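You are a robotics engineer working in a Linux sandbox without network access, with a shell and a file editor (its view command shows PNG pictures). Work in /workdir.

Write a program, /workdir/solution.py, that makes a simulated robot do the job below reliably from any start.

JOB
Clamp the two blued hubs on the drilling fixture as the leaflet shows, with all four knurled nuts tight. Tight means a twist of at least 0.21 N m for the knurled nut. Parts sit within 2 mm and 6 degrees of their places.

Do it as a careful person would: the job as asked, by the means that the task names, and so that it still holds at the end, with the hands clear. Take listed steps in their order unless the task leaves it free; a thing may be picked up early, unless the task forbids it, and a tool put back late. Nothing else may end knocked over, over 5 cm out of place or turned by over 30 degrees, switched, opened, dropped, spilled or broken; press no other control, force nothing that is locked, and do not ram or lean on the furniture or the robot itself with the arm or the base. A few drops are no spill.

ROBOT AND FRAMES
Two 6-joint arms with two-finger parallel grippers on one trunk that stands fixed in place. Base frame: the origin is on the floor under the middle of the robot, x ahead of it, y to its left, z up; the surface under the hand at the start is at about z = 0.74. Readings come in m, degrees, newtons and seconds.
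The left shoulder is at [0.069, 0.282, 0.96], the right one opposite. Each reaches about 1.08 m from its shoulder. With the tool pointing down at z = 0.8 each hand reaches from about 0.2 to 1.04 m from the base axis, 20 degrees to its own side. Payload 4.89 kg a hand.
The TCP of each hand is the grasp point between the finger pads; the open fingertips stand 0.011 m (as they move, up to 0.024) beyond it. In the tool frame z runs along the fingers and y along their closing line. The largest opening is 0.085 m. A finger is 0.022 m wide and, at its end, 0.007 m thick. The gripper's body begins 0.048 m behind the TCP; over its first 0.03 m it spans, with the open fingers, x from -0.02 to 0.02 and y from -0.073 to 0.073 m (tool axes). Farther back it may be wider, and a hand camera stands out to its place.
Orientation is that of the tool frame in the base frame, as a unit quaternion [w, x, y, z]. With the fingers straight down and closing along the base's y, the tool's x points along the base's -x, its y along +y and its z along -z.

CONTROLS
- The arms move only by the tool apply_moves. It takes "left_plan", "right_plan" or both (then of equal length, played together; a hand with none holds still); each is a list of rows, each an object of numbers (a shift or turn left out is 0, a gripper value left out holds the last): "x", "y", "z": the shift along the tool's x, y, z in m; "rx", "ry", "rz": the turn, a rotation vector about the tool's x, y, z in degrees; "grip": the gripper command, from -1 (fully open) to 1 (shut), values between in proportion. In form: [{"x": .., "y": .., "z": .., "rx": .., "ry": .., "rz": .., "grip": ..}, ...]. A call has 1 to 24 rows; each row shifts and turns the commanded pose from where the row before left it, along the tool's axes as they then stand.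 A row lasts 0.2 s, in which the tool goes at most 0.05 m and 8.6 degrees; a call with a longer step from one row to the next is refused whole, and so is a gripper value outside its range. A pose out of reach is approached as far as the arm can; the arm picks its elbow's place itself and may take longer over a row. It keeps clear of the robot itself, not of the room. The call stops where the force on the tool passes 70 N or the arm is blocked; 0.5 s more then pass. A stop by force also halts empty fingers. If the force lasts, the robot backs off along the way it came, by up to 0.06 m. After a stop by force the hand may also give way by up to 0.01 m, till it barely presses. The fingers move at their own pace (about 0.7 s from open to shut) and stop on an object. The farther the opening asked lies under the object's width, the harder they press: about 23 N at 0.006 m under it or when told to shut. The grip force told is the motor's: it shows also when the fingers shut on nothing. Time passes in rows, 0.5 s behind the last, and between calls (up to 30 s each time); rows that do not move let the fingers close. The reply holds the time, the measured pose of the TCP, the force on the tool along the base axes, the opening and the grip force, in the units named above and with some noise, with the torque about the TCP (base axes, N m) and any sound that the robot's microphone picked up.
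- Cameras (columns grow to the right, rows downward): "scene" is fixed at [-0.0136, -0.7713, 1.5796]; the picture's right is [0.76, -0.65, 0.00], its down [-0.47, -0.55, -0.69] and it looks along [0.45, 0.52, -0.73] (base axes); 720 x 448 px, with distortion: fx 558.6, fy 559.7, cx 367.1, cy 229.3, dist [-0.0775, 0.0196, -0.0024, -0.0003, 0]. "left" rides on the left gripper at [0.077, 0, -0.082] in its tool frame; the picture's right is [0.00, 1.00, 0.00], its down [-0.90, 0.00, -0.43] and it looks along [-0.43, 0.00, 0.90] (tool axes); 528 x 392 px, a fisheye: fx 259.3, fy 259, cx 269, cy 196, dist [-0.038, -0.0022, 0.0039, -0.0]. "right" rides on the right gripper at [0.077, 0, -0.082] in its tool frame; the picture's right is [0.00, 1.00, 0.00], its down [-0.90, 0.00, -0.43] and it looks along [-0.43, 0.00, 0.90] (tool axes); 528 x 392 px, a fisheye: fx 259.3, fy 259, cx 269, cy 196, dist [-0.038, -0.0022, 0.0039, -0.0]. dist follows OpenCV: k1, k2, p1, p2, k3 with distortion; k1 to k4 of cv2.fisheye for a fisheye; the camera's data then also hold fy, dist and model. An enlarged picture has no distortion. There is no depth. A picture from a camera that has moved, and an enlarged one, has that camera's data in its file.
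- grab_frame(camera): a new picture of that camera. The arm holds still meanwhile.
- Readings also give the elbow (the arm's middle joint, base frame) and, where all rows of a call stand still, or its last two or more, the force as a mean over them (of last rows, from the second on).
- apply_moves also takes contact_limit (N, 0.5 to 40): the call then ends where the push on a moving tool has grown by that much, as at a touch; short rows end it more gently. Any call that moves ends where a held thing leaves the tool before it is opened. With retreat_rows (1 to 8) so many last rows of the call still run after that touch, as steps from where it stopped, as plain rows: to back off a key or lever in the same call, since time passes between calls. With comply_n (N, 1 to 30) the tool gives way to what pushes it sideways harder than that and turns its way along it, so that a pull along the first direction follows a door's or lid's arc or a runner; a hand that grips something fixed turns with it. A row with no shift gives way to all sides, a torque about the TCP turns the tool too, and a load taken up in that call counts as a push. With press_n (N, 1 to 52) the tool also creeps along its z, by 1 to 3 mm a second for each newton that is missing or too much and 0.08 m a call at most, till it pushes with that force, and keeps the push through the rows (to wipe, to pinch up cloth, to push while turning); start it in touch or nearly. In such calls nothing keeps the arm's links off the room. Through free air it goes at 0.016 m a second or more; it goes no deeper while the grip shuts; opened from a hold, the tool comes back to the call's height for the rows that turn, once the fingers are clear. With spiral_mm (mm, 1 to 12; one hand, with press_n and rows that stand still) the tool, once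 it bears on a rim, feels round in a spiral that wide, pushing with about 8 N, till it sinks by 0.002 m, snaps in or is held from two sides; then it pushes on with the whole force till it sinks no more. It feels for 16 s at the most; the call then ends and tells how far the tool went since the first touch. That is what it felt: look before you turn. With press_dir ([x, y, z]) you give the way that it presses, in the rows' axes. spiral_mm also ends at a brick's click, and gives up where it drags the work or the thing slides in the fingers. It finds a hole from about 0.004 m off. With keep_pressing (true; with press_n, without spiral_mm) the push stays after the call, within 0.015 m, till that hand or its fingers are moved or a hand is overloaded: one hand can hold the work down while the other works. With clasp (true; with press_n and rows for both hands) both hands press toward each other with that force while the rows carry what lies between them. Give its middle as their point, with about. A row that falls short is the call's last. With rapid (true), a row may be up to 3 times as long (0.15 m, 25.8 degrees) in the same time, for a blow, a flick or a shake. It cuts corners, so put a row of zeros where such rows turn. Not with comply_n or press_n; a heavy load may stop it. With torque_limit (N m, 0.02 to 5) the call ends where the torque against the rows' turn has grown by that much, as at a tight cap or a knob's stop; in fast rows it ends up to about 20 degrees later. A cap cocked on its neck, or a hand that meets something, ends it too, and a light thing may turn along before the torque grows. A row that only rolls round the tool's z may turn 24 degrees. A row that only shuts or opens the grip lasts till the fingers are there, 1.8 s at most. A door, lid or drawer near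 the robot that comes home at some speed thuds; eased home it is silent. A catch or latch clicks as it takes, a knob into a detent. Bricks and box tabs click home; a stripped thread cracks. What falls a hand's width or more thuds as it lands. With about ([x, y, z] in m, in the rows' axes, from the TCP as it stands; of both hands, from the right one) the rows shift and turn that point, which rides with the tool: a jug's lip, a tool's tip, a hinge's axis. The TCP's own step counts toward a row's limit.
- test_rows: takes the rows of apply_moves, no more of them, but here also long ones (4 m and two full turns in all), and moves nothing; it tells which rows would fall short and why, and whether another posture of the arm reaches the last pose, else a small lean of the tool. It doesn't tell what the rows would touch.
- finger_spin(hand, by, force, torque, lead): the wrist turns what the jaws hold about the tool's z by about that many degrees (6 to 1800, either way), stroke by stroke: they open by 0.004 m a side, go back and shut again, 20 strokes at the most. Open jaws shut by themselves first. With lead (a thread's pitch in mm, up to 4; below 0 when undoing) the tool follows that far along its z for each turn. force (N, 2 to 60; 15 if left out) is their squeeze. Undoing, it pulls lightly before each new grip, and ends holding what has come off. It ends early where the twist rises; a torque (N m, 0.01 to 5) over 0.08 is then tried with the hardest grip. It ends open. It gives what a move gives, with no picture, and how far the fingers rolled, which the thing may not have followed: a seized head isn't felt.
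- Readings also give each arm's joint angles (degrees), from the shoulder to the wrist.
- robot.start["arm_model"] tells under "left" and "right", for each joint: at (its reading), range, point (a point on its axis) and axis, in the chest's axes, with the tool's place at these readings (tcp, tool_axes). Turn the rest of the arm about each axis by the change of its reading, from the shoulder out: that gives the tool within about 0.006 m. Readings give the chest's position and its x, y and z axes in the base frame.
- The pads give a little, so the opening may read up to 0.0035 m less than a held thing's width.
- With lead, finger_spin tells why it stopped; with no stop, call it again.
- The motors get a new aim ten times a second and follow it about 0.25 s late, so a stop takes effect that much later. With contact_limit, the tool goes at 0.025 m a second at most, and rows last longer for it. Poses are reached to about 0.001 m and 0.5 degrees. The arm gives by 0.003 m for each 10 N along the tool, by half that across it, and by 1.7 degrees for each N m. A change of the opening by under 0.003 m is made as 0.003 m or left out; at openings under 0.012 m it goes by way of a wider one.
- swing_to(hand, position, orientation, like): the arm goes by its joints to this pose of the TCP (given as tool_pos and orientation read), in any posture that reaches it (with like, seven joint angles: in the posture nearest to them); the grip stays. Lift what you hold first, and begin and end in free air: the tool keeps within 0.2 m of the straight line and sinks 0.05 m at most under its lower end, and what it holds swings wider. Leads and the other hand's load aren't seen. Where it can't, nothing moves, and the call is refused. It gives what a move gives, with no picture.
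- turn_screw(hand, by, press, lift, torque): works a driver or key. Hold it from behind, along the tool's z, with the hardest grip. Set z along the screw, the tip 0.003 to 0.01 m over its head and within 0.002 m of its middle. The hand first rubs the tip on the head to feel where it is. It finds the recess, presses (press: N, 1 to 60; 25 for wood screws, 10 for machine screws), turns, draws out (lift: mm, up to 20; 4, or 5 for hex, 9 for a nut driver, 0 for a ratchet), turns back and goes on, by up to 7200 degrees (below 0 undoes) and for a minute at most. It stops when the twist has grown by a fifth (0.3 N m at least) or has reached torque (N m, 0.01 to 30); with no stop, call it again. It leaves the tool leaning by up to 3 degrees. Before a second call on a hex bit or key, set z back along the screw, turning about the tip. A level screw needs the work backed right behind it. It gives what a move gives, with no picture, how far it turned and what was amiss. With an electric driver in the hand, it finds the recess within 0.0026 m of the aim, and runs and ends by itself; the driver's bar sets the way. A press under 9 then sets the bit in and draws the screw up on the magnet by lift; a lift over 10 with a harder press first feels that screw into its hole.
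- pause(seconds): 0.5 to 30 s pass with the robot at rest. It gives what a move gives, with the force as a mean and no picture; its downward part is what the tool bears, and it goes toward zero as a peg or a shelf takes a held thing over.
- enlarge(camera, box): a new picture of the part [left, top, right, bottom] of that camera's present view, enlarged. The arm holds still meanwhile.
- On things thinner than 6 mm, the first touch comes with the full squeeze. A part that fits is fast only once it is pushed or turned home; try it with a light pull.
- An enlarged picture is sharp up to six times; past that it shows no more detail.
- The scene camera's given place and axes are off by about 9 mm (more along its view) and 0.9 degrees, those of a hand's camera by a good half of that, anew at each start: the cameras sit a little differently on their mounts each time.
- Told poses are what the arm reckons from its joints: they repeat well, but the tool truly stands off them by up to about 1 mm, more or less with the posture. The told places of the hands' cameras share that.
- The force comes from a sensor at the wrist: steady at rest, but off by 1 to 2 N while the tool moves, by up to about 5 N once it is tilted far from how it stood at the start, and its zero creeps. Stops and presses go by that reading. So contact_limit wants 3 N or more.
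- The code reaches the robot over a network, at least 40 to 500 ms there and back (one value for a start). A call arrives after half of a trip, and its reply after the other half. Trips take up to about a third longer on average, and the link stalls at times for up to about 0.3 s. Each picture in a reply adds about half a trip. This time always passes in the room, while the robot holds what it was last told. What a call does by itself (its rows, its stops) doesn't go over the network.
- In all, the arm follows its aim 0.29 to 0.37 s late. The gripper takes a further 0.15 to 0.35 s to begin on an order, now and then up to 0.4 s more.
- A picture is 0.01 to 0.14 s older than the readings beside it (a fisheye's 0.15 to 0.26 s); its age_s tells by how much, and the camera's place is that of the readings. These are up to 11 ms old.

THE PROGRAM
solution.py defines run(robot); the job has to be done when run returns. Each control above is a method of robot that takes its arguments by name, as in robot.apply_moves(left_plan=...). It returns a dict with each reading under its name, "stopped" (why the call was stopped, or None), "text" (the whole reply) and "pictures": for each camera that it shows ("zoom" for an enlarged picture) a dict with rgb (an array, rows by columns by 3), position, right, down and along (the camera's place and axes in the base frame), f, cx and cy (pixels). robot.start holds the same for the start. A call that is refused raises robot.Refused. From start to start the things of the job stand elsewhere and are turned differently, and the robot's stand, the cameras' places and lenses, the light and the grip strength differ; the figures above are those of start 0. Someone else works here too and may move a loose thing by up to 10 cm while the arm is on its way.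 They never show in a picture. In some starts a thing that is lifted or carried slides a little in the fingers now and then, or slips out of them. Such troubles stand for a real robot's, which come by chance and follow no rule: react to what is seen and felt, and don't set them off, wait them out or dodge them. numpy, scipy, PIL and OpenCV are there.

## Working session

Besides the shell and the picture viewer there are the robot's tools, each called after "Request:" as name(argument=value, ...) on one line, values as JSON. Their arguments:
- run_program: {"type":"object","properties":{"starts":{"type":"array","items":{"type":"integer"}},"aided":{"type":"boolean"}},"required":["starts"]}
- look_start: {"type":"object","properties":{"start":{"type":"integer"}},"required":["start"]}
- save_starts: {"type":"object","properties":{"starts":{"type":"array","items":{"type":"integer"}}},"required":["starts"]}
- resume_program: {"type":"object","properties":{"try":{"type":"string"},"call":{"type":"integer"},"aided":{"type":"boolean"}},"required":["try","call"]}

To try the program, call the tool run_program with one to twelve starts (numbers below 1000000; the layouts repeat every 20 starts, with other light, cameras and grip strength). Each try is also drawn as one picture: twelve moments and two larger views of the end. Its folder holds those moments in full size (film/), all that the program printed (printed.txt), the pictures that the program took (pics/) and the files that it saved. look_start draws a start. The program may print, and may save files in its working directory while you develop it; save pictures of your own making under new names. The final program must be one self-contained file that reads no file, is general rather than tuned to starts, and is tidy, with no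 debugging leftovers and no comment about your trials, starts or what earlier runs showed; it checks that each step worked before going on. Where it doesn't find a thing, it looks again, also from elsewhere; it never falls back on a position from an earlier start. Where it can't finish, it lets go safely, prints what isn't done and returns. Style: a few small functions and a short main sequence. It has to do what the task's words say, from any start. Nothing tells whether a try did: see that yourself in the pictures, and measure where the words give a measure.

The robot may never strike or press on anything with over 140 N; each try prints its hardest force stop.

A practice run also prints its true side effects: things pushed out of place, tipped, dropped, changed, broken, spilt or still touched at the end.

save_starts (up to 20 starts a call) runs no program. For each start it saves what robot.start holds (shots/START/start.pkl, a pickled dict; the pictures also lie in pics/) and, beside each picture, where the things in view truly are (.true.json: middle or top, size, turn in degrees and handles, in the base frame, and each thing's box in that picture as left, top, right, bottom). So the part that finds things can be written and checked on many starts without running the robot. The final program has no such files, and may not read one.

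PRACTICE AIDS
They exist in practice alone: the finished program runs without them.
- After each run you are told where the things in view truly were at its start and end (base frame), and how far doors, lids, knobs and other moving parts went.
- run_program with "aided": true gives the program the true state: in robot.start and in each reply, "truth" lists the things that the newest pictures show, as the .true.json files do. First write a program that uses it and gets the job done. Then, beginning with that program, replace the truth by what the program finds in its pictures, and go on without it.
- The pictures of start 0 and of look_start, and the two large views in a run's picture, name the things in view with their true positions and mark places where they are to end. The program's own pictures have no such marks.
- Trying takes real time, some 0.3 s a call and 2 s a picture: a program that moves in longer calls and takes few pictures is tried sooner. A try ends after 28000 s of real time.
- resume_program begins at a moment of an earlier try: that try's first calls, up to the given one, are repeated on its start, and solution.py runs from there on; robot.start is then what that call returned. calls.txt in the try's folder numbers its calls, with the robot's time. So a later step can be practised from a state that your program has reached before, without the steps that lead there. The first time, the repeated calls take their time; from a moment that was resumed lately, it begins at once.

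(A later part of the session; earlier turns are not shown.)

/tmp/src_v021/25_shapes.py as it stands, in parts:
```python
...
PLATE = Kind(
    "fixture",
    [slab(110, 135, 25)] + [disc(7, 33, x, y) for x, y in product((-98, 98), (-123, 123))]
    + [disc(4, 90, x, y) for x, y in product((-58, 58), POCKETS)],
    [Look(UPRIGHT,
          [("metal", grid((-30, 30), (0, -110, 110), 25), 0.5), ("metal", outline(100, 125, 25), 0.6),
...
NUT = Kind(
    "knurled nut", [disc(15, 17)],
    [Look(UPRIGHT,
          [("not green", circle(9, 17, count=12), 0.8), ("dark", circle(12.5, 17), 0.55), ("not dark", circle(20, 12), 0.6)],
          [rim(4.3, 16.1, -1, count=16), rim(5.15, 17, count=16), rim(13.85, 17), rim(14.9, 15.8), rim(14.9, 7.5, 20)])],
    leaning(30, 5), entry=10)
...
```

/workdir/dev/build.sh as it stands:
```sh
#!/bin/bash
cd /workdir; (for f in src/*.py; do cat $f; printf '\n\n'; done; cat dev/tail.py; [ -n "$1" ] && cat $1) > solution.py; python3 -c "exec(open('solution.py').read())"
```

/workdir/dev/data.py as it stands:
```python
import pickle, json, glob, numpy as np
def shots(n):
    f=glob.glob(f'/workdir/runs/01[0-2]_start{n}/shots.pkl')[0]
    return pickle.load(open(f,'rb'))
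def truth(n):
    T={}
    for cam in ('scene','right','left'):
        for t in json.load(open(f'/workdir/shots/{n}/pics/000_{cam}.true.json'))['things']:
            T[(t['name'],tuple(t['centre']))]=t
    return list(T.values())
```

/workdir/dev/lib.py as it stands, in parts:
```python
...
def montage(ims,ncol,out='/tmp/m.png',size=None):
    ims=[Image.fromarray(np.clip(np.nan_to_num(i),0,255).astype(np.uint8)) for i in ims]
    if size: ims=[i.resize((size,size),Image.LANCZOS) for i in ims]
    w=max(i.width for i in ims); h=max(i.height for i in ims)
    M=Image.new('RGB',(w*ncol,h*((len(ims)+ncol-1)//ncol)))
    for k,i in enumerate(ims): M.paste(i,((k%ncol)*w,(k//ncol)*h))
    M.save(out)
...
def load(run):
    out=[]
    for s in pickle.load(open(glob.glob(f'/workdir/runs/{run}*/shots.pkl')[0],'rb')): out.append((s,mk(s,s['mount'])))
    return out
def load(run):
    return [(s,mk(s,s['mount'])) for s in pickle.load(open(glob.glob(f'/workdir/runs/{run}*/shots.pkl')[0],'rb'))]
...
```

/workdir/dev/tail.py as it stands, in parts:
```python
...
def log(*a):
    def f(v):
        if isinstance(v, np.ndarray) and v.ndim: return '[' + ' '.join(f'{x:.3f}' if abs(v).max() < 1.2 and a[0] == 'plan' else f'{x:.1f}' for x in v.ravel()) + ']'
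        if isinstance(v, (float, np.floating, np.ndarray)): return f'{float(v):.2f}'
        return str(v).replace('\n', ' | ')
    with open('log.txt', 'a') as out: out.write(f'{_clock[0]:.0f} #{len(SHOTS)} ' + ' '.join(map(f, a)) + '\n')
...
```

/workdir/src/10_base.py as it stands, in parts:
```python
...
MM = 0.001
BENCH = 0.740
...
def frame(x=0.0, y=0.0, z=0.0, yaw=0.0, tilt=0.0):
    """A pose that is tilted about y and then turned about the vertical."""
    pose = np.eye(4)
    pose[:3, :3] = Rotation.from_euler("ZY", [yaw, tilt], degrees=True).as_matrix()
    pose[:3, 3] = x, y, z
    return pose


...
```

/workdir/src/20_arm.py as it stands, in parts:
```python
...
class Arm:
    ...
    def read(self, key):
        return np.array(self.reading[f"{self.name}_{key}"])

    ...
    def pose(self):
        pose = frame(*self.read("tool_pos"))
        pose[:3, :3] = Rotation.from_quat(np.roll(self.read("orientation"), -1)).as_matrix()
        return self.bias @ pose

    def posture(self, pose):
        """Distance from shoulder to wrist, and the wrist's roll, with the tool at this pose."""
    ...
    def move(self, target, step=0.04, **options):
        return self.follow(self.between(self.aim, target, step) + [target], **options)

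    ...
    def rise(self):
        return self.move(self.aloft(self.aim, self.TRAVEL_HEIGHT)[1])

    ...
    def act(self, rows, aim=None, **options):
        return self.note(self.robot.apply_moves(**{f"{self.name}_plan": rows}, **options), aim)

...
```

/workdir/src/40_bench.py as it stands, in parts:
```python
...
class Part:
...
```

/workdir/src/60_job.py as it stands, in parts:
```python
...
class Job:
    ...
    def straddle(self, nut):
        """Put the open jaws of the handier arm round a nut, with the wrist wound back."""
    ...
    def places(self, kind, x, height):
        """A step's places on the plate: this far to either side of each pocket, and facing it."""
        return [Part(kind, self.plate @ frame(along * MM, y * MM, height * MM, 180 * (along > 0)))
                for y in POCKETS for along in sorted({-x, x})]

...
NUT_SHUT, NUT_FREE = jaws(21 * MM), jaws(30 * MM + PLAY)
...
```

Request:
run_program(starts=[104,106], aided=true)

```text
start 104: the program ran to its end; ended at 678 s after 339 calls; force stops 0; side effects: none; picture: runs/026_start104/film.png
truly, at the start (base frame, m): nest ring middle [0.301, 0.29, 0.756], turned -58.0 degrees; blued hub middle [0.329, -0.088, 0.776], turned 152.0 degrees; nest ring middle [0.467, 0.362, 0.756], turned -133.0 degrees; blued hub middle [0.453, -0.316, 0.776], turned 178.0 degrees; heel post middle [0.466, 0.272, 0.765], turned 11.0 degrees; strap clamp middle [0.593, -0.368, 0.746], turned -140.0 degrees; thick washer middle [0.542, 0.275, 0.768], turned -90.0 degrees; heel post middle [0.337, 0.012, 0.749], turned -77.0 degrees; strap clamp middle [0.565, -0.478, 0.746], turned 134.0 degrees; thick washer middle [0.542, 0.225, 0.768], turned -90.0 degrees; heel post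 middle [0.333, 0.101, 0.765], turned -42.0 degrees; strap clamp middle [0.648, -0.04, 0.746], turned -13.0 degrees; thick washer middle [0.542, 0.175, 0.768], turned -90.0 degrees; heel post middle [0.67, 0.203, 0.765], turned 164.0 degrees; strap clamp middle [0.341, -0.515, 0.746], turned -172.0 degrees; thick washer middle [0.542, 0.125, 0.768], turned -90.0 degrees
truly, at the end (base frame, m): nest ring middle [0.301, 0.29, 0.756], turned -58.0 degrees; blued hub middle [0.495, -0.165, 0.795], turned 152.0 degrees; nest ring middle [0.495, -0.165, 0.769], turned 169.0 degrees; blued hub middle [0.453, -0.316, 0.776], turned 178.0 degrees; heel post middle [0.466, 0.272, 0.765], turned 11.0 degrees; strap clamp middle [0.593, -0.368, 0.746], turned -140.0 degrees; thick washer middle [0.437, -0.165, 0.811], turned -115.0 degrees; heel post middle [0.337, 0.012, 0.749], turned -77.0 degrees; strap clamp middle [0.435, -0.166, 0.802], turned 91.0 degrees; thick washer middle [0.542, 0.225, 0.768], turned -90.0 degrees; heel post middle [0.333, 0.101, 0.765], turned -42.0 degrees; strap clamp middle [0.648, -0.04, 0.746], turned -13.0 degrees; thick washer middle [0.542, 0.175, 0.768], turned -90.0 degrees; heel post middle [0.408, -0.165, 0.779], turned 149.0 degrees; strap clamp middle [0.341, -0.515, 0.746], turned -172.0 degrees; thick washer middle [0.542, 0.125, 0.768], turned -90.0 degrees
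(plan.place)
    ~~~~~~~~~~~~~^^^^^^^^^^^^
  File "solution.py", line 1364, in _probe
    raise SystemError
SystemError

start 106: the program ran to its end; ended at 633 s after 355 calls; force stops 0; side effects: none; picture: runs/026_start106/film.png
truly, at the start (base frame, m): nest ring middle [0.624, 0.226, 0.756], turned 53.0 degrees; blued hub middle [0.61, -0.224, 0.776], turned 52.0 degrees; nest ring middle [0.564, 0.354, 0.756], turned 141.0 degrees; blued hub middle [0.571, -0.48, 0.776], turned -143.0 degrees; heel post middle [0.632, 0.356, 0.765], turned 160.0 degrees; strap clamp middle [0.633, -0.369, 0.746], turned 178.0 degrees; thick washer middle [0.747, 0.296, 0.768], turned -83.0 degrees; heel post middle [0.65, 0.301, 0.765], turned -116.0 degrees; strap clamp middle [0.495, -0.327, 0.746], turned -49.0 degrees; thick washer middle [0.753, 0.246, 0.768], turned -83.0 degrees; heel post middle [0.568, 0.461, 0.765], turned -149.0 degrees; strap clamp middle [0.671, -0.509, 0.746], turned -13.0 degrees; thick washer middle [0.759, 0.197, 0.768], turned -83.0 degrees; heel post middle [0.613, 0.157, 0.765], turned -177.0 degrees; strap clamp middle [0.814, -0.413, 0.746], turned -44.0 degrees; thick washer middle [0.765, 0.147, 0.768], turned -83.0 degrees
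truly, at the end (base frame, m): nest ring middle [0.624, 0.226, 0.756], turned 53.0 degrees; blued hub middle [0.61, -0.224, 0.776], turned 52.0 degrees; nest ring middle [0.645, -0.115, 0.769], turned 95.0 degrees; blued hub middle [0.645, -0.115, 0.795], turned -113.0 degrees; heel post middle [0.632, 0.356, 0.765], turned 160.0 degrees; strap clamp middle [0.633, -0.369, 0.746], turned 178.0 degrees; thick washer middle [0.587, -0.115, 0.811], turned -138.0 degrees; heel post middle [0.65, 0.301, 0.765], turned -116.0 degrees; strap clamp middle [0.495, -0.327, 0.746], turned -49.0 degrees; thick washer middle [0.753, 0.246, 0.768], turned -83.0 degrees; heel post middle [0.558, -0.115, 0.779], turned 166.0 degrees; strap clamp middle [0.585, -0.115, 0.802], turned 90.0 degrees; thick washer middle [0.759, 0.197, 0.768], turned -83.0 degrees; heel post middle [0.613, 0.157, 0.765], turned -177.0 degrees; strap clamp middle [0.814, -0.413, 0.746], turned -44.0 degrees; thick washer middle [0.765, 0.147, 0.768], turned -83.0 degrees
(plan.place)
    ~~~~~~~~~~~~~^^^^^^^^^^^^
  File "solution.py", line 1364, in _probe
    raise SystemError
SystemError
```

```bash
cd /workdir; for s in 104 106; do grep -A30 mark runs/026_start$s/log.txt | cut -d' ' -f3- | cut -c1-400 | grep -v -E 'Trace|real'; done
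```

```text
mark right (16, [('washer', -115.0, 0.811)])
T 2 36.30 4 4 4 3 4 3 3 2 3 1 2 3 4 4 4 3 4 4 -3 4 3 4 5 6 6 6 6 5 7 7 7 8 7 8 8 10 11 10 11 11 11 11 11 12 14 18 14 12 16 25 20 22 22 25 28 34 31 31 33 22 22 23 22 20 23 25 25 28 29 27 32 37 30 41 35 27 37 29 25 29 26 27 19 25 18 20 15 6 10 22
O 4 4 4 4 4 4 4 4 4 4 4 4 4 4 4 4 4 4 4 4 4 4 4 4 4 4 4 4 4 4 4 4 4 4 4 4 4 4 4 4 4 4 4 4 4 4 4 4 4 4 4 4 4 4 4 4 4 7 7 7 7 7 7 7 7 7 7 7 7 7 7 7 7 7 7 7 13 13 13 13 13 13 13 13 13 13 7 7 4 4
F 0 0 0 0 0 1 1 0 0 0 0 0 0 0 0 0 0 0 0 0 0 0 0 0 0 0 0 0 0 0 0 0 0 0 0 0 0 0 0 0 0 0 0 0 0 0 0 0 0 0 0 0 0 0 0 1 0 0 0 1 0 0 0 0 0 0 0 0 0 0 0 0 0 0 0 0 1 0 0 0 0 0 0 0 0 0 -1 0 0 0
yaw (16, [('washer', -136.0, 0.81)])
T -2 38.20 -27 -21 -21 -15 -1 -12 -11 -14 -11 -9 -7 -5 -10 -12 -14 -21 -17 -12 -14 -21 -18 -18 -15 -13 -14 -11 -15 -27 -20 -27 -18 -28 -10 -7 -10 -9 -10 -8 -11 -7 -6 -8 -5 -6 -11 -7 -5 -4 -9 -4 -6 -4 -5 -5 -5 -6 -5 -3 -4 -4
O 13 13 13 13 13 13 13 13 13 13 7 7 4 4 4 4 4 4 4 4 4 4 4 4 4 4 4 4 4 4 4 4 4 4 4 4 4 4 4 4 4 4 4 4 4 4 4 4 4 4 4 4 4 4 4 4 4 4 4 4
F 0 0 0 0 -5 -5 -4 -4 -5 -4 -4 -5 -5 -5 -5 -4 -4 -4 -5 -5 -4 -4 -4 -4 -5 -4 -4 -5 -4 -4 -4 -4 -4 -4 -5 -5 -4 -4 -5 -5 -5 -5 -4 -5 -4 -4 -5 -5 -4 -5 -2 -2 -2 -2 -2 -2 -1 -3 -2 -2
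yaw (16, [('washer', -115.0, 0.811)])
mark left (16, [('washer', -137.0, 0.811)])
T 2 23.30 2 2 3 4 2 4 3 3 2 1 2 2 4 3 4 3 3 2 5 3 4 5 6 5 6 5 7 8 7 8 7 9 10 11 14 12 14 16 19 19 22 19 26 24 25 24 22 22 20 19 16 14 15 12 9 5 12 14 23 31 29 29 24 20 20 20 20 16 16 14 10 11 3 12 18 24 29 24 27 27 22 19 20 17 14 15 14 11 4 4
O 8 8 8 8 8 8 8 8 8 8 8 8 8 8 8 8 8 8 8 8 8 8 8 8 8 8 8 8 8 8 8 8 8 8 8 8 8 8 8 8 8 8 8 8 8 8 12 12 12 12 12 12 12 12 8 8 3 3 3 3 8 8 8 12 12 12 12 12 12 12 12 8 8 3 3 3 8 8 8 12 12 12 12 12 12 12 12 8 8 8
F -1 0 -1 -1 -1 0 -1 -2 -1 -1 -1 -1 -1 -1 0 0 -1 0 0 0 0 0 0 -1 -1 -1 -1 0 -1 -1 0 -1 0 0 -1 -1 -1 0 0 0 0 0 -1 -1 -1 -1 -1 0 -1 0 -1 0 -1 -1 -1 -1 0 -1 -1 0 -1 -1 -1 0 -1 -2 -1 -1 -1 -1 0 0 0 -1 0 -1 -1 -3 -5 -4 -5 -4 -1 -1 -1 -2 0 0 -2 -2
yaw (16, [('washer', -138.0, 0.81)])
T -2 21.60 -14 -12 -11 -9 -9 -4 2 -6 -13 -16 -27 -22 -24 -15 -23 -19 -20 -15 -14 -15 -12 -12 -9 -9 -8 -7 -4 0 -6 -6 -5 -6 -5 -5 -4 -3 -4 -1 -3 -5 -3 -3 -3 -2 -4 -3 -3 -2 -1 -1 -3 -2 -4 -1 -3 -4 -2 -4 -3 -3
O 12 12 12 12 12 8 8 3 3 3 3 3 3 3 3 3 3 3 3 3 3 3 3 3 3 3 3 3 3 3 3 3 3 3 3 3 3 3 3 3 3 3 3 3 3 3 3 3 3 3 3 3 3 3 3 3 3 3 3 3
F -1 -1 0 0 0 -3 -3 -3 -3 -4 -1 -1 -1 -1 -1 -1 -1 0 -1 -1 -1 -1 -1 -1 0 -1 -1 0 0 -1 0 -1 -1 0 0 -1 -1 -1 -1 0 -1 -1 -1 -1 -1 -1 -1 -1 -1 -1 -1 -1 -1 -1 -1 -1 -1 0 -1 -1
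yaw (16, [('washer', -138.0, 0.811)])
```

```bash
cd /workdir; grep calibrated runs/025_start106/log.txt | cut -c1-90; grep -E 'plan knurled' runs/025_start106/log.txt; sed -n '484,500p' runs/025_start106/calls.txt | tr '\n' ';'; cat > /tmp/setup.py <<'E'

def resumed(robot, right, left):
    robot.start.setdefault("arm_model", {n: {"point": [[0.069, s * 0.282, 0.0]]} for n, s in (("left", 1), ("right", -1))})
    robot.start["pictures"] = {n: robot.grab_frame(camera=n)["pictures"][n] for n in ("left", "right")}
    job = Job(robot)
    P = [frame(x * MM, y * MM, BENCH, a) for x, y, a in (right, left)]
    job.bench.furniture[PLATE] = Part(PLATE, P[0]); job.arms[1].bias = P[0] @ inv(P[1]); job.arms[1].aim = job.arms[1].pose
    return job
E
python3 -c "
import pickle; s=pickle.load(open('/workdir/shots/6/start.pkl','rb')); print(s['arm_model']['left']['point'][0])"
```

```text
37 #9 calibrated [644.1 -49.4] 0.03 -0.09 [-0.9 -0.9 1.7] [96.6 92.3 97.0 82.5 95.4 85.0 9
90 #20 calibrated [644.6 -50.7] -0.17 -0.26 [-3.4 -0.6 -0.9] [95.8 91.5 95.5 93.1 82.9 94.
613 #92 plan knurled nut left [0.499 0.223] 1.57 0 0 [0.702 -0.114] True
641 #96 plan knurled nut right [0.483 -0.169] 2.27 0 0 [0.586 0.016] True
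744 #100 plan knurled nut right [0.472 0.080] 2.77 0 0 [0.586 -0.114] True
837 #104 plan knurled nut left [0.769 0.073] 6.71 0 0 [0.702 0.016] True
484 1014.8 s apply_moves;485 1016.8 s apply_moves;486 1018.0 s apply_moves;487 1020.2 s apply_moves;488 1021.6 s apply_moves;489 1023.0 s apply_moves;490 1024.4 s apply_moves;491 1025.8 s apply_moves;492 1027.2 s apply_moves;493 1028.5 s apply_moves;494 1029.9 s apply_moves;495 1032.2 s apply_moves;496 1033.5 s apply_moves;497 1034.9 s apply_moves;498 1036.3 s apply_moves;499 1037.7 s apply_moves;500 1039.1 s apply_moves;[0.06, 0.42, 0.0]
```

```bash
cd /workdir; sed -i 's/0.069, s \* 0.282/0.06, s * 0.42/' /tmp/setup.py; sed -n '476,484p' runs/025_start106/calls.txt | tr '\n' ';'; cp /tmp/setup.py /tmp/p.py; cat >> /tmp/p.py <<'E'
def sweep(arm,step,n):
    arm.act([NUT_FREE,{},{}]); z=arm.read('moment')[2]; f0=arm.read('force'); arm.act([NUT_SHUT,{},{}]); T=[];O=[];F=[]
    f=arm.pose[:3,:3].T@(arm.read('force')-f0)
    for k in range(n):
        arm.act([{"rz":step},{},{}]); T.append(round((arm.read('moment')[2]-z)*100)); O.append(round(arm.opening*1e4)-280)
    log('T',arm.name,f,arm.pose[:3,:3].T@(arm.read('force')-f0),*T); log('O',*O); arm.act([NUT_FREE]); arm.rise()
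def _run(robot):
    job = resumed(robot,(644.1,-49.4,.03),(644.6,-50.7,-.17))
    for a in job.arms: a.rise()
    nuts=job.places(NUT,58,73.2)
    for n in (50,25):
        for nut in nuts: sweep(job.straddle(nut),2,n)
E
dev/build.sh /tmp/p.py
```

```text
476 988.3 s apply_moves;477 993.1 s apply_moves;478 997.5 s apply_moves;479 1001.9 s apply_moves;480 1003.5 s apply_moves;481 1004.9 s apply_moves;482 1010.5 s apply_moves;483 1013.8 s apply_moves;484 1014.8 s apply_moves;
```

Request:
resume_program(try="025_start106", call=482)

```text
start 106: the program ran to its end; ended at 1547 s after 360 calls; force stops 0; side effects: none; picture: runs/027_start106/film.png
truly, at the start (base frame, m): nest ring middle [0.624, 0.226, 0.756], turned 53.0 degrees; blued hub middle [0.61, -0.224, 0.776], turned 52.0 degrees; nest ring middle [0.564, 0.354, 0.756], turned 141.0 degrees; blued hub middle [0.571, -0.48, 0.776], turned -143.0 degrees; heel post middle [0.632, 0.356, 0.765], turned 160.0 degrees; strap clamp middle [0.633, -0.369, 0.746], turned 178.0 degrees; thick washer middle [0.747, 0.296, 0.768], turned -83.0 degrees; heel post middle [0.65, 0.301, 0.765], turned -116.0 degrees; strap clamp middle [0.495, -0.327, 0.746], turned -49.0 degrees; thick washer middle [0.753, 0.246, 0.768], turned -83.0 degrees; heel post middle [0.568, 0.461, 0.765], turned -149.0 degrees; strap clamp middle [0.671, -0.509, 0.746], turned -13.0 degrees; thick washer middle [0.759, 0.197, 0.768], turned -83.0 degrees; heel post middle [0.613, 0.157, 0.765], turned -177.0 degrees; strap clamp middle [0.814, -0.413, 0.746], turned -44.0 degrees; thick washer middle [0.765, 0.147, 0.768], turned -83.0 degrees
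truly, at the end (base frame, m): nest ring middle [0.645, 0.016, 0.769], turned 43.0 degrees; blued hub middle [0.645, 0.016, 0.795], turned 77.0 degrees; nest ring middle [0.645, -0.115, 0.769], turned 96.0 degrees; blued hub middle [0.645, -0.115, 0.795], turned -112.0 degrees; heel post middle [0.732, 0.015, 0.779], turned 145.0 degrees; strap clamp middle [0.585, -0.115, 0.802], turned 88.0 degrees; thick washer middle [0.702, -0.115, 0.81], turned -63.0 degrees; heel post middle [0.558, -0.114, 0.779], turned -147.0 degrees; strap clamp middle [0.706, 0.015, 0.802], turned -91.0 degrees; thick washer middle [0.587, 0.016, 0.81], turned -47.0 degrees; heel post middle [0.558, 0.015, 0.779], turned 167.0 degrees; strap clamp middle [0.585, 0.015, 0.802], turned 90.0 degrees; thick washer middle [0.587, -0.114, 0.81], turned -66.0 degrees; heel post middle [0.732, -0.115, 0.779], turned 167.0 degrees; strap clamp middle [0.705, -0.114, 0.802], turned -93.0 degrees; thick washer middle [0.703, 0.015, 0.81], turned -52.0 degrees
```

```bash
cd /workdir; cat runs/027_start106/log.txt | cut -d' ' -f3- | cut -c1-400
```

```text
T left [-0.8 -3.5 -0.2] [-0.7 0.7 1.9] 9 0 2 8 9 15 17 19 19 21 21 20 22 20 17 19 17 14 10 10 8 1 2 3 1 9 13 15 14 17 15 14 17 19 21 23 19 22 18 18 14 16 16 13 13 13 11 9 7 1
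O 12 8 8 3 3 3 3 3 3 3 8 8 8 8 12 12 12 12 12 12 12 12 8 8 8 3 3 3 3 3 3 3 3 3 3 3 3 8 8 8 12 12 12 12 12 12 12 12 8 8
T left [1.4 -2.6 -0.4] [-1.2 0.7 3.4] 11 10 7 8 4 7 3 6 10 13 13 14 15 15 16 17 16 18 11 11 15 16 19 18 21 20 22 26 20 20 18 17 15 15 18 12 13 9 8 7 1 11 13 19 21 18 20 19 18 17
O 12 12 12 12 12 8 8 8 3 3 3 3 3 3 3 3 3 3 3 3 3 3 3 3 3 8 8 8 8 8 12 12 12 12 12 12 12 12 12 8 8 3 3 3 8 8 8 12 12 12
T left [1.4 -0.2 -2.5] [1.0 0.3 1.3] 25 28 29 27 25 23 20 17 19 15 19 13 12 7 1 2 13 22 29 26 22 23 21 21 20 18 16 13 9 12 6 5 14 16 26 34 26 24 21 21 22 21 18 14 12 8 4 3 11 19
O 8 8 8 8 8 12 12 12 12 12 12 12 12 8 8 3 3 3 3 8 8 12 12 12 12 12 12 12 12 12 8 8 3 3 3 8 8 8 12 12 12 12 12 12 12 12 8 8 3 3
T left [0.9 -0.0 -0.2] [0.6 0.2 -0.8] 14 9 9 7 8 9 5 1 8 10 13 14 15 12 14 17 18 17 17 17 24 19 22 19 20 19 16 16 11 9 7 3 9 12 19 25 19 22 22 19 20 18 18 16 12 12 8 8 1 11
O 12 12 12 12 12 12 8 8 3 3 3 3 3 3 3 3 3 3 3 3 8 8 12 12 12 12 12 12 12 12 8 8 8 3 3 3 8 8 8 12 12 12 12 12 12 12 12 8 8 3
T left [-0.2 -0.4 -0.0] [-0.3 0.7 0.9] 13 12 12 8 5 8 14 17 17 19 21 17 22 19 16 18 15 16 14 13 9 7 1 10 15
O 12 12 12 12 8 8 3 3 3 8 8 8 12 12 12 12 12 12 12 12 12 8 8 3 3
T left [0.0 -3.0 -0.1] [-0.6 1.7 -0.5] 24 26 21 24 18 20 18 15 11 11 9 9 7 3 15 17 22 25 25 18 20 19 16 16 15
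O 8 8 8 12 12 12 12 12 12 12 12 12 8 8 3 3 3 8 8 8 12 12 12 12 12
T left [0.2 -0.2 -0.1] [-0.3 0.4 0.0] 10 1 2 11 20 29 27 25 23 21 14 19 17 16 15 12 7 5 1 10 20 26 25 25 22
O 12 8 8 3 3 3 8 8 8 12 12 12 12 12 12 12 12 8 8 3 3 3 8 8 8
T left [-0.5 -0.7 -0.4] [-1.1 4.3 0.5] 11 10 4 2 13 23 25 25 30 22 25 21 23 19 20 17 11 12 9 4 13 19 24 24 22
O 12 12 8 8 3 3 3 8 8 8 12 12 12 12 12 12 12 12 8 8 3 3 3 8 8
real 1966.02 cpu 3.01 MB 100.62 (-1, -1) (-1, -1)
```

```bash
cd /workdir; cp /tmp/setup.py /tmp/p.py; cat >> /tmp/p.py <<'E'
def sweep(arm,step,n):
    arm.act([NUT_FREE,{},{}]); z=arm.read('moment')[2]; arm.act([NUT_SHUT]); T=[];O=[]
    for k in range(n):
        arm.act([{"rz":step},{},{}]); T.append(round((arm.read('moment')[2]-z)*100)); O.append(round(arm.opening*1e4)-280)
    log('T',*T,'|',*O); arm.act([NUT_FREE])
def _run(robot):
    job = resumed(robot,(644.1,-49.4,.03),(644.6,-50.7,-.17))
    for a in job.arms: a.rise()
    nuts=job.places(NUT,58,73.2)
    for nut,rate in zip([nuts[0],nuts[1],nuts[3]],(23,23,8)):
        arm=job.straddle(nut); tool=arm.aim
        for k in range(3):
            st=arm.act([NUT_SHUT]+[{"rz":rate}]*(120//rate),torque_limit=0.4); log('stroke',rate,bool(st),arm.posture(arm.aim)[1],arm.reading.get('sound'))
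            sweep(arm,2,20); arm.move(tool)
        arm.rise()
E
dev/build.sh /tmp/p.py
```

```text
(no output)
```

Request:
resume_program(try="025_start106", call=482)

```text
start 106: the program ran to its end; ended at 1426 s after 241 calls; force stops 0; side effects: none; picture: runs/028_start106/film.png
truly, at the start (base frame, m): nest ring middle [0.624, 0.226, 0.756], turned 53.0 degrees; blued hub middle [0.61, -0.224, 0.776], turned 52.0 degrees; nest ring middle [0.564, 0.354, 0.756], turned 141.0 degrees; blued hub middle [0.571, -0.48, 0.776], turned -143.0 degrees; heel post middle [0.632, 0.356, 0.765], turned 160.0 degrees; strap clamp middle [0.633, -0.369, 0.746], turned 178.0 degrees; thick washer middle [0.747, 0.296, 0.768], turned -83.0 degrees; heel post middle [0.65, 0.301, 0.765], turned -116.0 degrees; strap clamp middle [0.495, -0.327, 0.746], turned -49.0 degrees; thick washer middle [0.753, 0.246, 0.768], turned -83.0 degrees; heel post middle [0.568, 0.461, 0.765], turned -149.0 degrees; strap clamp middle [0.671, -0.509, 0.746], turned -13.0 degrees; thick washer middle [0.759, 0.197, 0.768], turned -83.0 degrees; heel post middle [0.613, 0.157, 0.765], turned -177.0 degrees; strap clamp middle [0.814, -0.413, 0.746], turned -44.0 degrees; thick washer middle [0.765, 0.147, 0.768], turned -83.0 degrees
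truly, at the end (base frame, m): nest ring middle [0.645, 0.016, 0.769], turned 43.0 degrees; blued hub middle [0.645, 0.016, 0.795], turned 78.0 degrees; nest ring middle [0.645, -0.115, 0.769], turned 96.0 degrees; blued hub middle [0.645, -0.115, 0.795], turned -112.0 degrees; heel post middle [0.732, 0.015, 0.779], turned 145.0 degrees; strap clamp middle [0.586, -0.115, 0.802], turned 88.0 degrees; thick washer middle [0.702, -0.115, 0.81], turned -58.0 degrees; heel post middle [0.558, -0.114, 0.779], turned -147.0 degrees; strap clamp middle [0.706, 0.015, 0.802], turned -91.0 degrees; thick washer middle [0.587, 0.015, 0.81], turned -47.0 degrees; heel post middle [0.558, 0.015, 0.779], turned 166.0 degrees; strap clamp middle [0.585, 0.015, 0.802], turned 90.0 degrees; thick washer middle [0.587, -0.114, 0.81], turned -64.0 degrees; heel post middle [0.732, -0.115, 0.779], turned 167.0 degrees; strap clamp middle [0.705, -0.115, 0.802], turned -92.0 degrees; thick washer middle [0.703, 0.015, 0.81], turned -51.0 degrees
```

```bash
cd /workdir; cat runs/028_start106/log.txt | cut -d' ' -f3- | cut -c1-400
```

```text
stroke 23 False -45.53 None
T 25 27 31 28 24 22 21 21 20 18 18 17 13 14 11 2 11 17 24 26 | 3 3 8 8 8 8 12 12 12 12 12 12 12 12 8 8 3 3 3 3
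stroke 23 False -44.93 None
T 5 4 13 9 17 22 17 21 20 17 19 17 17 17 15 15 15 12 13 10 | 8 8 3 3 3 3 3 8 8 8 8 12 12 12 12 12 12 12 12 12
stroke 23 False -44.97 None
T 14 14 14 14 13 6 8 3 11 14 21 21 17 19 19 18 19 17 19 14 | 12 12 12 12 12 12 8 8 3 3 3 3 8 8 8 12 12 12 12 12
stroke 23 False -45.73 None
T 18 15 15 13 12 8 3 4 15 15 25 25 23 23 21 19 18 19 15 13 | 12 12 12 12 12 12 8 8 3 3 3 3 8 8 12 12 12 12 12 12
stroke 23 False -45.49 None
T 21 22 18 14 15 17 15 13 -2 1 10 17 19 19 26 24 18 18 16 16 | 12 12 12 12 12 12 12 12 8 8 3 3 3 3 8 8 8 12 12 12
stroke 23 False -44.78 None
T -1 13 21 25 25 19 22 19 20 21 18 16 12 13 12 10 4 12 21 21 | 8 3 3 3 8 8 12 12 12 12 12 12 12 12 12 8 8 3 3 3
stroke 8 False -40.29 None
T 15 13 13 7 6 12 15 18 22 24 21 20 11 19 13 15 17 11 15 11 | 12 12 12 8 8 8 3 3 3 8 8 8 12 12 12 12 12 12 12 12
stroke 8 False -40.19 None
T 21 18 14 13 12 11 8 0 13 19 28 25 29 25 23 21 23 22 17 13 | 12 12 12 12 12 12 8 8 3 3 3 8 8 8 12 12 12 12 12 12
stroke 8 False -40.48 None
T 25 22 24 20 18 17 10 12 9 2 13 20 28 30 25 23 23 22 21 18 | 12 12 12 12 12 12 12 12 8 8 3 3 3 8 8 12 12 12 12 12
real 1307.50 cpu 1.59 MB 101.17 (-1, -1) (-1, -1)
```

```bash
cd /workdir; python3 - <<'E'
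exec(open('/workdir/dev/lib.py').read())
L=load('025_start102'); ims=[L[i][1].rgb for i in (100,101,103,115,117,118)]
L=load('025_start103'); ims+=[L[-1][1].rgb]
L=load('025_start111'); ims+=[L[44][1].rgb]
print(L[44][1].rgb.shape)
montage(ims,4,size=380)
E
```

```text
(528, 528, 3)
```

View /tmp/m.png

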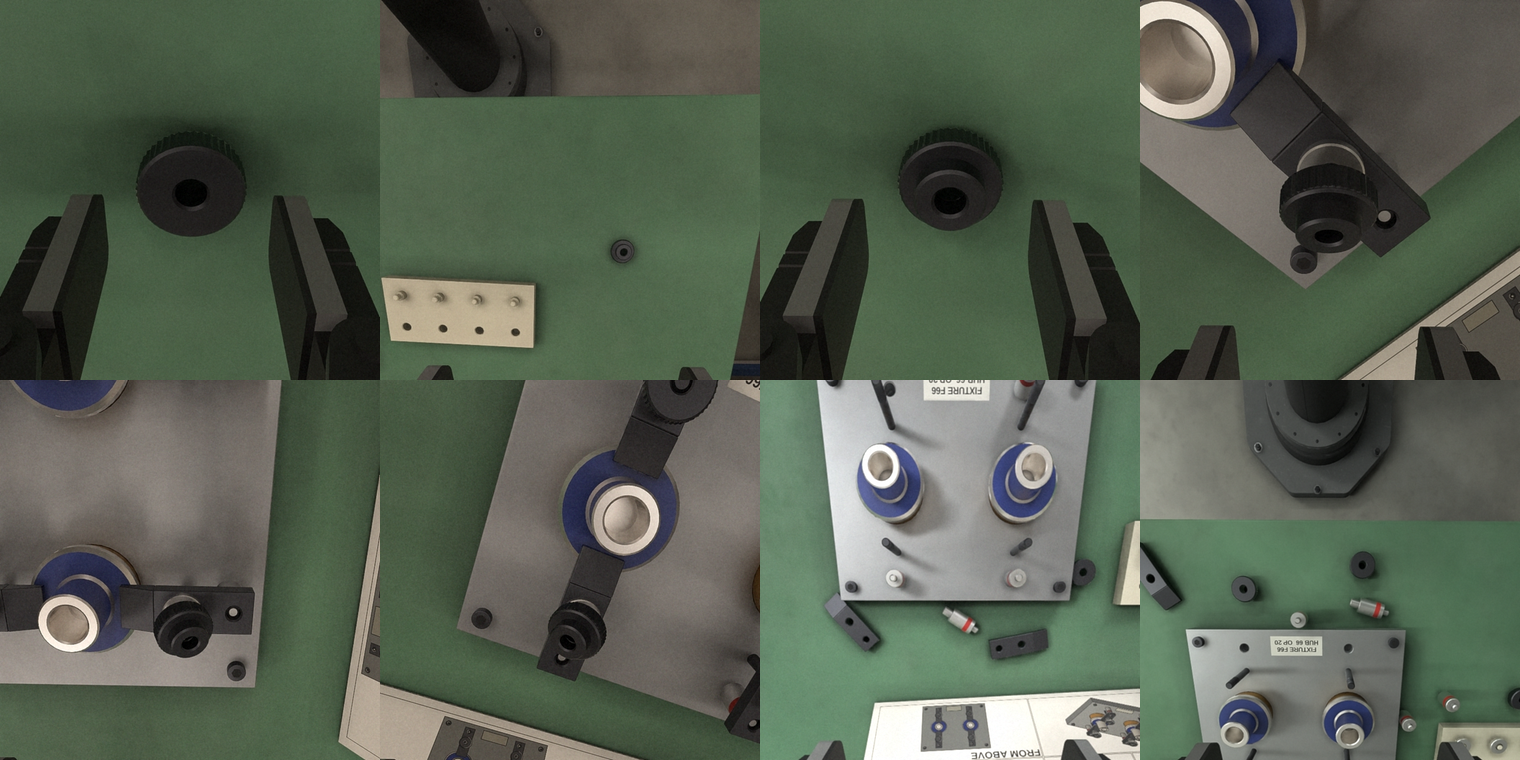

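```bash
cd /workdir; wc -l src/*.py; cat dev/build.sh; cat dev/tail.py; cat src/10_base.py src/20_arm.py
```

```text
   84 src/10_base.py
  180 src/20_arm.py
  204 src/25_shapes.py
  195 src/30_view.py
  139 src/40_bench.py
   89 src/50_plan.py
   42 src/55_way.py
  370 src/60_job.py
 1303 total
#!/bin/bash
cd /workdir; (for f in src/*.py; do cat $f; printf '\n\n'; done; cat dev/tail.py; [ -n "$1" ] && cat $1) > solution.py; python3 -c "exec(open('solution.py').read())"


import resource, pickle, sys, time, traceback
SHOTS, LOG = [], []
_clock = [0.0]
def log(*a):
    def f(v):
        if isinstance(v, np.ndarray) and v.ndim: return '[' + ' '.join(f'{x:.3f}' if abs(v).max() < 1.2 and a[0] == 'plan' else f'{x:.1f}' for x in v.ravel()) + ']'
        if isinstance(v, (float, np.floating, np.ndarray)): return f'{float(v):.2f}'
        return str(v).replace('\n', ' | ')
    with open('log.txt', 'a') as out: out.write(f'{_clock[0]:.0f} #{len(SHOTS)} ' + ' '.join(map(f, a)) + '\n')
_look = Arm.look
def _logged_look(arm, point, radius):
    v = _look(arm, point, radius); _clock[0] = arm.reading['time_s']
    SHOTS.append(dict(rgb=v.rgb.astype(np.uint8), f=v.focal, cx=v.centre[0], cy=v.centre[1], position=v.told[:3, 3], right=v.told[:3, 0], down=v.told[:3, 1], along=v.told[:3, 2], tool=v.tool, opening=v.opening, mount=arm.mount.copy(), tag=sys._getframe(1).f_code.co_name, hand=arm.name, point=np.array(point)))
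    return v
Arm.look = _logged_look
_run = run
def run(robot):
    t0 = time.time()
    try:
        _run(robot)
    except Exception:
        log(traceback.format_exc()[-900:]); print(traceback.format_exc()[-120:])
    log('real', time.time() - t0, 'cpu', time.process_time(), 'MB', resource.getrusage(0).ru_maxrss / 1000, resource.getrlimit(resource.RLIMIT_AS), resource.getrlimit(resource.RLIMIT_CPU))
    pickle.dump(SHOTS, open('shots.pkl', 'wb'))
"""Clamp the two hubs on the drilling fixture, in the order of the leaflet.

Lengths are in metres, angles in degrees and poses are 4x4 matrices in the base frame.
A part's own frame lies in the middle of its underside, with z up; a strap's x points to its nose.
"""
from contextlib import suppress
from dataclasses import dataclass, field, replace
from functools import cached_property, lru_cache
from itertools import product

import cv2
import numpy as np
from numpy.linalg import inv, norm
from scipy.ndimage import map_coordinates
from scipy.optimize import least_squares
from scipy.spatial.transform import Rotation

MM = 0.001
BENCH = 0.740
PLATE_HALF = np.array([110, 135]) * MM
PLATE_TOP = BENCH + 25 * MM


class Trouble(Exception):
    """A step did not work out."""


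# ---------------------------------------------------------------- geometry

def frame(x=0.0, y=0.0, z=0.0, yaw=0.0, tilt=0.0):
    """A pose that is tilted about y and then turned about the vertical."""
    pose = np.eye(4)
    pose[:3, :3] = Rotation.from_euler("ZY", [yaw, tilt], degrees=True).as_matrix()
    pose[:3, 3] = x, y, z
    return pose


def nudge(step):
    """The pose for a shift and a rotation vector (radians), given as six numbers."""
    pose = frame(*step[:3])
    pose[:3, :3] = Rotation.from_rotvec(step[3:6]).as_matrix()
    return pose


def raised(pose, height):
    return frame(z=height) @ pose


def at_height(pose, height):
    return raised(pose, height - pose[2, 3])


def spun(pose, angle):
    """The pose, turned about the vertical through its own origin."""
    return frame(*pose[:3, 3], angle) @ frame(*-pose[:3, 3]) @ pose


def carry(pose, points):
    return np.asarray(points) @ pose[:3, :3].T + pose[:3, 3]


def heading(pose):
    return np.degrees(np.arctan2(-pose[0, 1], pose[1, 1]))


def wrap(angle):
    return (angle + 180) % 360 - 180


def unit(vectors):
    return vectors / np.maximum(norm(vectors, axis=-1, keepdims=True), 1e-12)


def gap(pose, other):
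    """Level distance between two poses."""
    return norm(pose[:2, 3] - other[:2, 3])


def fingertip(opening):
    """How far the fingertips stand beyond the TCP; they swing out as the jaws close."""
    return np.sqrt(0.0575 ** 2 - (opening / 2 - 0.0055) ** 2) - 0.033


FINGERS_DOWN = frame(tilt=180)


# ---------------------------------------------------------------- arms

def jaws(width):
    """The row that sets the jaws to this opening."""
    return {"grip": float(np.clip(1 - 2 * width / 0.085, -1, 1))}


class Arm:
    """One arm with its gripper and its hand camera."""

    TRAVEL_HEIGHT = BENCH + 0.17

    def __init__(self, robot, name):
        self.robot, self.name, self.reading = robot, name, robot.start
        self.side = 1 if name == "left" else -1
        self.base = np.add(robot.start["arm_model"][name]["point"][0], robot.start["chest position"])
        self.mount = np.eye(4)    # true camera pose within the told one
        self.bias = np.eye(4)     # brings this arm's told poses in line with the other's
        self.aim = self.pose
        self.lens = robot.start["pictures"][name]
        self.camera = inv(self.pose) @ camera_pose(self.lens)
        self.fence = None         # pose of the leaflet; the hand crosses only in front of it
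        self.other = None

    def read(self, key):
        return np.array(self.reading[f"{self.name}_{key}"])

    @property
    def pose(self):
        pose = frame(*self.read("tool_pos"))
        pose[:3, :3] = Rotation.from_quat(np.roll(self.read("orientation"), -1)).as_matrix()
        return self.bias @ pose

    def posture(self, pose):
        """Distance from shoulder to wrist, and the wrist's roll, with the tool at this pose."""
        wrist = pose[:3, 3] - 0.242 * pose[:3, 2] - self.base
        swing = np.arctan2(wrist[1], wrist[0]) + self.side * np.arcsin(0.134 / max(norm(wrist[:2]), 0.135))
        across = np.array([-np.sin(swing), np.cos(swing), 0])
        ahead = unit(np.cross(pose[:3, 2], across))
        stretch = norm(wrist - 0.1 * ahead + self.side * 0.134 * across)
        return stretch, np.degrees(np.arctan2(ahead @ pose[:3, 1], -ahead @ pose[:3, 0]))

    def between(self, start, end, step=0.04, turn=8.0):
        """Poses from start to end, turning the way that the wrist allows and skirting the arm's base."""
        spin = wrap(heading(end) - heading(start))
        rolled = self.posture(start)[1] - self.posture(end)[1]
        spin += 360 * np.round((rolled - spin) / 360)
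        lean = Rotation.from_matrix((inv(frame(yaw=spin) @ start) @ end)[:3, :3]).as_rotvec()
        shift = end[:3, 3] - start[:3, 3]
        radii = [min(norm(pose[:2, 3] - self.base[:2]), 0.4) for pose in (start, end)]

        def at(share):
            pose = frame(yaw=spin * share) @ start @ nudge(np.r_[0, 0, 0, lean * share])
            pose[:3, 3] = start[:3, 3] + shift * share
            out = pose[:2, 3] - self.base[:2]
            pose[:2, 3] += unit(out) * max(0.0, np.interp(share, (0, 1), radii) - norm(out))
            return pose

        length = 30 * norm(np.diff([at(share)[:3, 3] for share in np.linspace(0, 1, 31)], axis=0), axis=1).max()
        count = int(max(length / step, (abs(spin) + np.degrees(norm(lean))) / turn)) + 1
        return [at(share) for share in np.arange(1, count + 1) / count]

    def behind(self, pose):
        """How far the pose lies behind the leaflet's front edge."""
        return 0.0 if self.fence is None else max(0.0, carry(inv(self.fence), pose[:3, 3])[0])

    def aloft(self, pose, height):
        """The poses that lead from this one up to the given height and out in front of the leaflet."""
        poses = [pose, raised(pose, max(0.0, height - pose[2, 3]))]
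        if self.behind(pose) > 0 and poses[1][2, 3] < BENCH + 0.3:
            poses.append(frame(*-self.behind(pose) * self.fence[:3, 0]) @ poses[1])
        return poses

    def route(self, start, target, **pace):
        """Poses that lead up, across and down to the target."""
        height = max(self.TRAVEL_HEIGHT, min(start[2, 3], target[2, 3]))
        corners = self.aloft(start, height) + self.aloft(target, height)[::-1]
        return [pose for a, b in zip(corners, corners[1:]) if not np.allclose(a, b, atol=1e-5)
                for pose in self.between(a, b, **pace)]

    def rows(self, poses):
        steps = [inv(a) @ b for a, b in zip([self.aim] + poses, poses)]
        numbers = [np.r_[s[:3, 3], Rotation.from_matrix(s[:3, :3]).as_rotvec(degrees=True)] for s in steps]
        return [dict(zip(("x", "y", "z", "rx", "ry", "rz"), map(float, row))) for row in numbers]

    def can_follow(self, poses):
        self.other.park()
        return "fall short" not in self.robot.test_rows(**{f"{self.name}_plan": self.rows(poses[:24])})["text"]

    def can_reach(self, *targets):
        return self.can_follow([pose for start, target in zip((self.aim,) + targets, targets)
                                for pose in self.route(start, target, step=0.3, turn=60)])

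    def note(self, reading, aim=None):
        """Keep a reply, and draw the remembered aim toward the measured pose."""
        self.reading = reading
        pose = self.pose
        off = inv(pose) @ (pose if aim is None else aim)
        turn = Rotation.from_matrix(off[:3, :3]).as_rotvec()
        on_track = norm(off[:3, 3]) < 1.2 * MM and norm(turn) < np.radians(0.7)
        self.aim = pose @ nudge(np.r_[off[:3, 3], turn] * (0.6 if on_track else 0.0))
        return reading["stopped"]

    def follow(self, poses, **options):
        """Run through the poses; returns why the arm stopped early, or None."""
        while poses:
            batch, poses = poses[:24], poses[24:]
            reading = self.robot.apply_moves(**{f"{self.name}_plan": self.rows(batch)}, **options)
            if self.note(reading, None if reading["stopped"] else batch[-1]):
                return reading["stopped"]
            if norm(self.aim[:3, 3] - batch[-1][:3, 3]) > 8 * MM and "press_n" not in options:
                return "out of reach"
        return None

    def move(self, target, step=0.04, **options):
        return self.follow(self.between(self.aim, target, step) + [target], **options)

    def go_along(self, poses):
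        stopped = self.follow(poses + poses[-1:])
        if stopped or norm(self.pose[:3, 3] - poses[-1][:3, 3]) > 5 * MM:
            raise Trouble(f"the {self.name} arm did not get to its place ({stopped or 'out of reach'})")

    def travel(self, target):
        self.go_along(self.route(self.aim, target) or [target])

    def rise(self):
        return self.move(self.aloft(self.aim, self.TRAVEL_HEIGHT)[1])

    @property
    def opening(self):
        return float(self.read("grip_width"))

    @property
    def is_holding(self):
        return self.read("grip_force") > 8

    def act(self, rows, aim=None, **options):
        return self.note(self.robot.apply_moves(**{f"{self.name}_plan": rows}, **options), aim)

    def set_opening(self, width):
        self.act([jaws(width)], self.aim)

    def let_go(self, width):
        """Open the jaws; what they hold is first lowered until it rests on something."""
        if self.is_holding:
            self.move(at_height(self.aim, BENCH + 0.02), 5 * MM, contact_limit=8)
        self.set_opening(width)

    def roll(self, angle, first, **options):
        """Run the first rows, then roll the wrist as fast as it goes."""
        count = int(abs(angle) / 23.5) + 1
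        return self.act(first + [{"rz": angle / count}] * count, **options)

    def park(self):
        rest = frame(0.36, 0.66 * self.side, BENCH + 0.38, 45 * self.side) @ FINGERS_DOWN
        if gap(self.aim, rest) > 0.02:
            self.travel(rest)

    def overhead(self, spot, height, yaw, lean=0.0):
        """A reachable tool pose that has the camera as nearly as may be at this height over the spot."""
        pose = frame(yaw=yaw, tilt=lean) @ FINGERS_DOWN
        pose[:3, 3] = np.r_[spot[:2], BENCH + height] - carry(pose, self.camera[:3, 3])
        while not 0.25 < self.posture(pose)[0] < 0.795:
            outward = unit(pose[:2, 3] - self.base[:2])
            pose[:2, 3] += outward * (0.01 if self.posture(pose)[0] < 0.5 else -0.01)
        return pose

    def look(self, point, radius):
        """An enlarged picture of the ball round this point."""
        local = carry(inv(self.pose @ self.camera @ self.mount), point)
        angle = np.arctan2(norm(local[:2]), local[2])
        middle = np.array([self.lens["cx"], self.lens["cy"]]) + self.lens["f"] * angle * unit(local[:2])
        size = np.array(self.lens["rgb"].shape[1::-1])
        half = np.clip(self.lens["f"] * np.arctan(radius / norm(local)), size[0] / 12, size[1] / 2)
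        middle = np.clip(middle, half, size - half)
        box = [int(edge) for edge in np.r_[middle - half, middle + half]]
        picture = self.robot.enlarge(camera=self.name, box=box)["pictures"]["zoom"]
        return View(picture, self.pose, self.opening, self.mount, self.bias)
```

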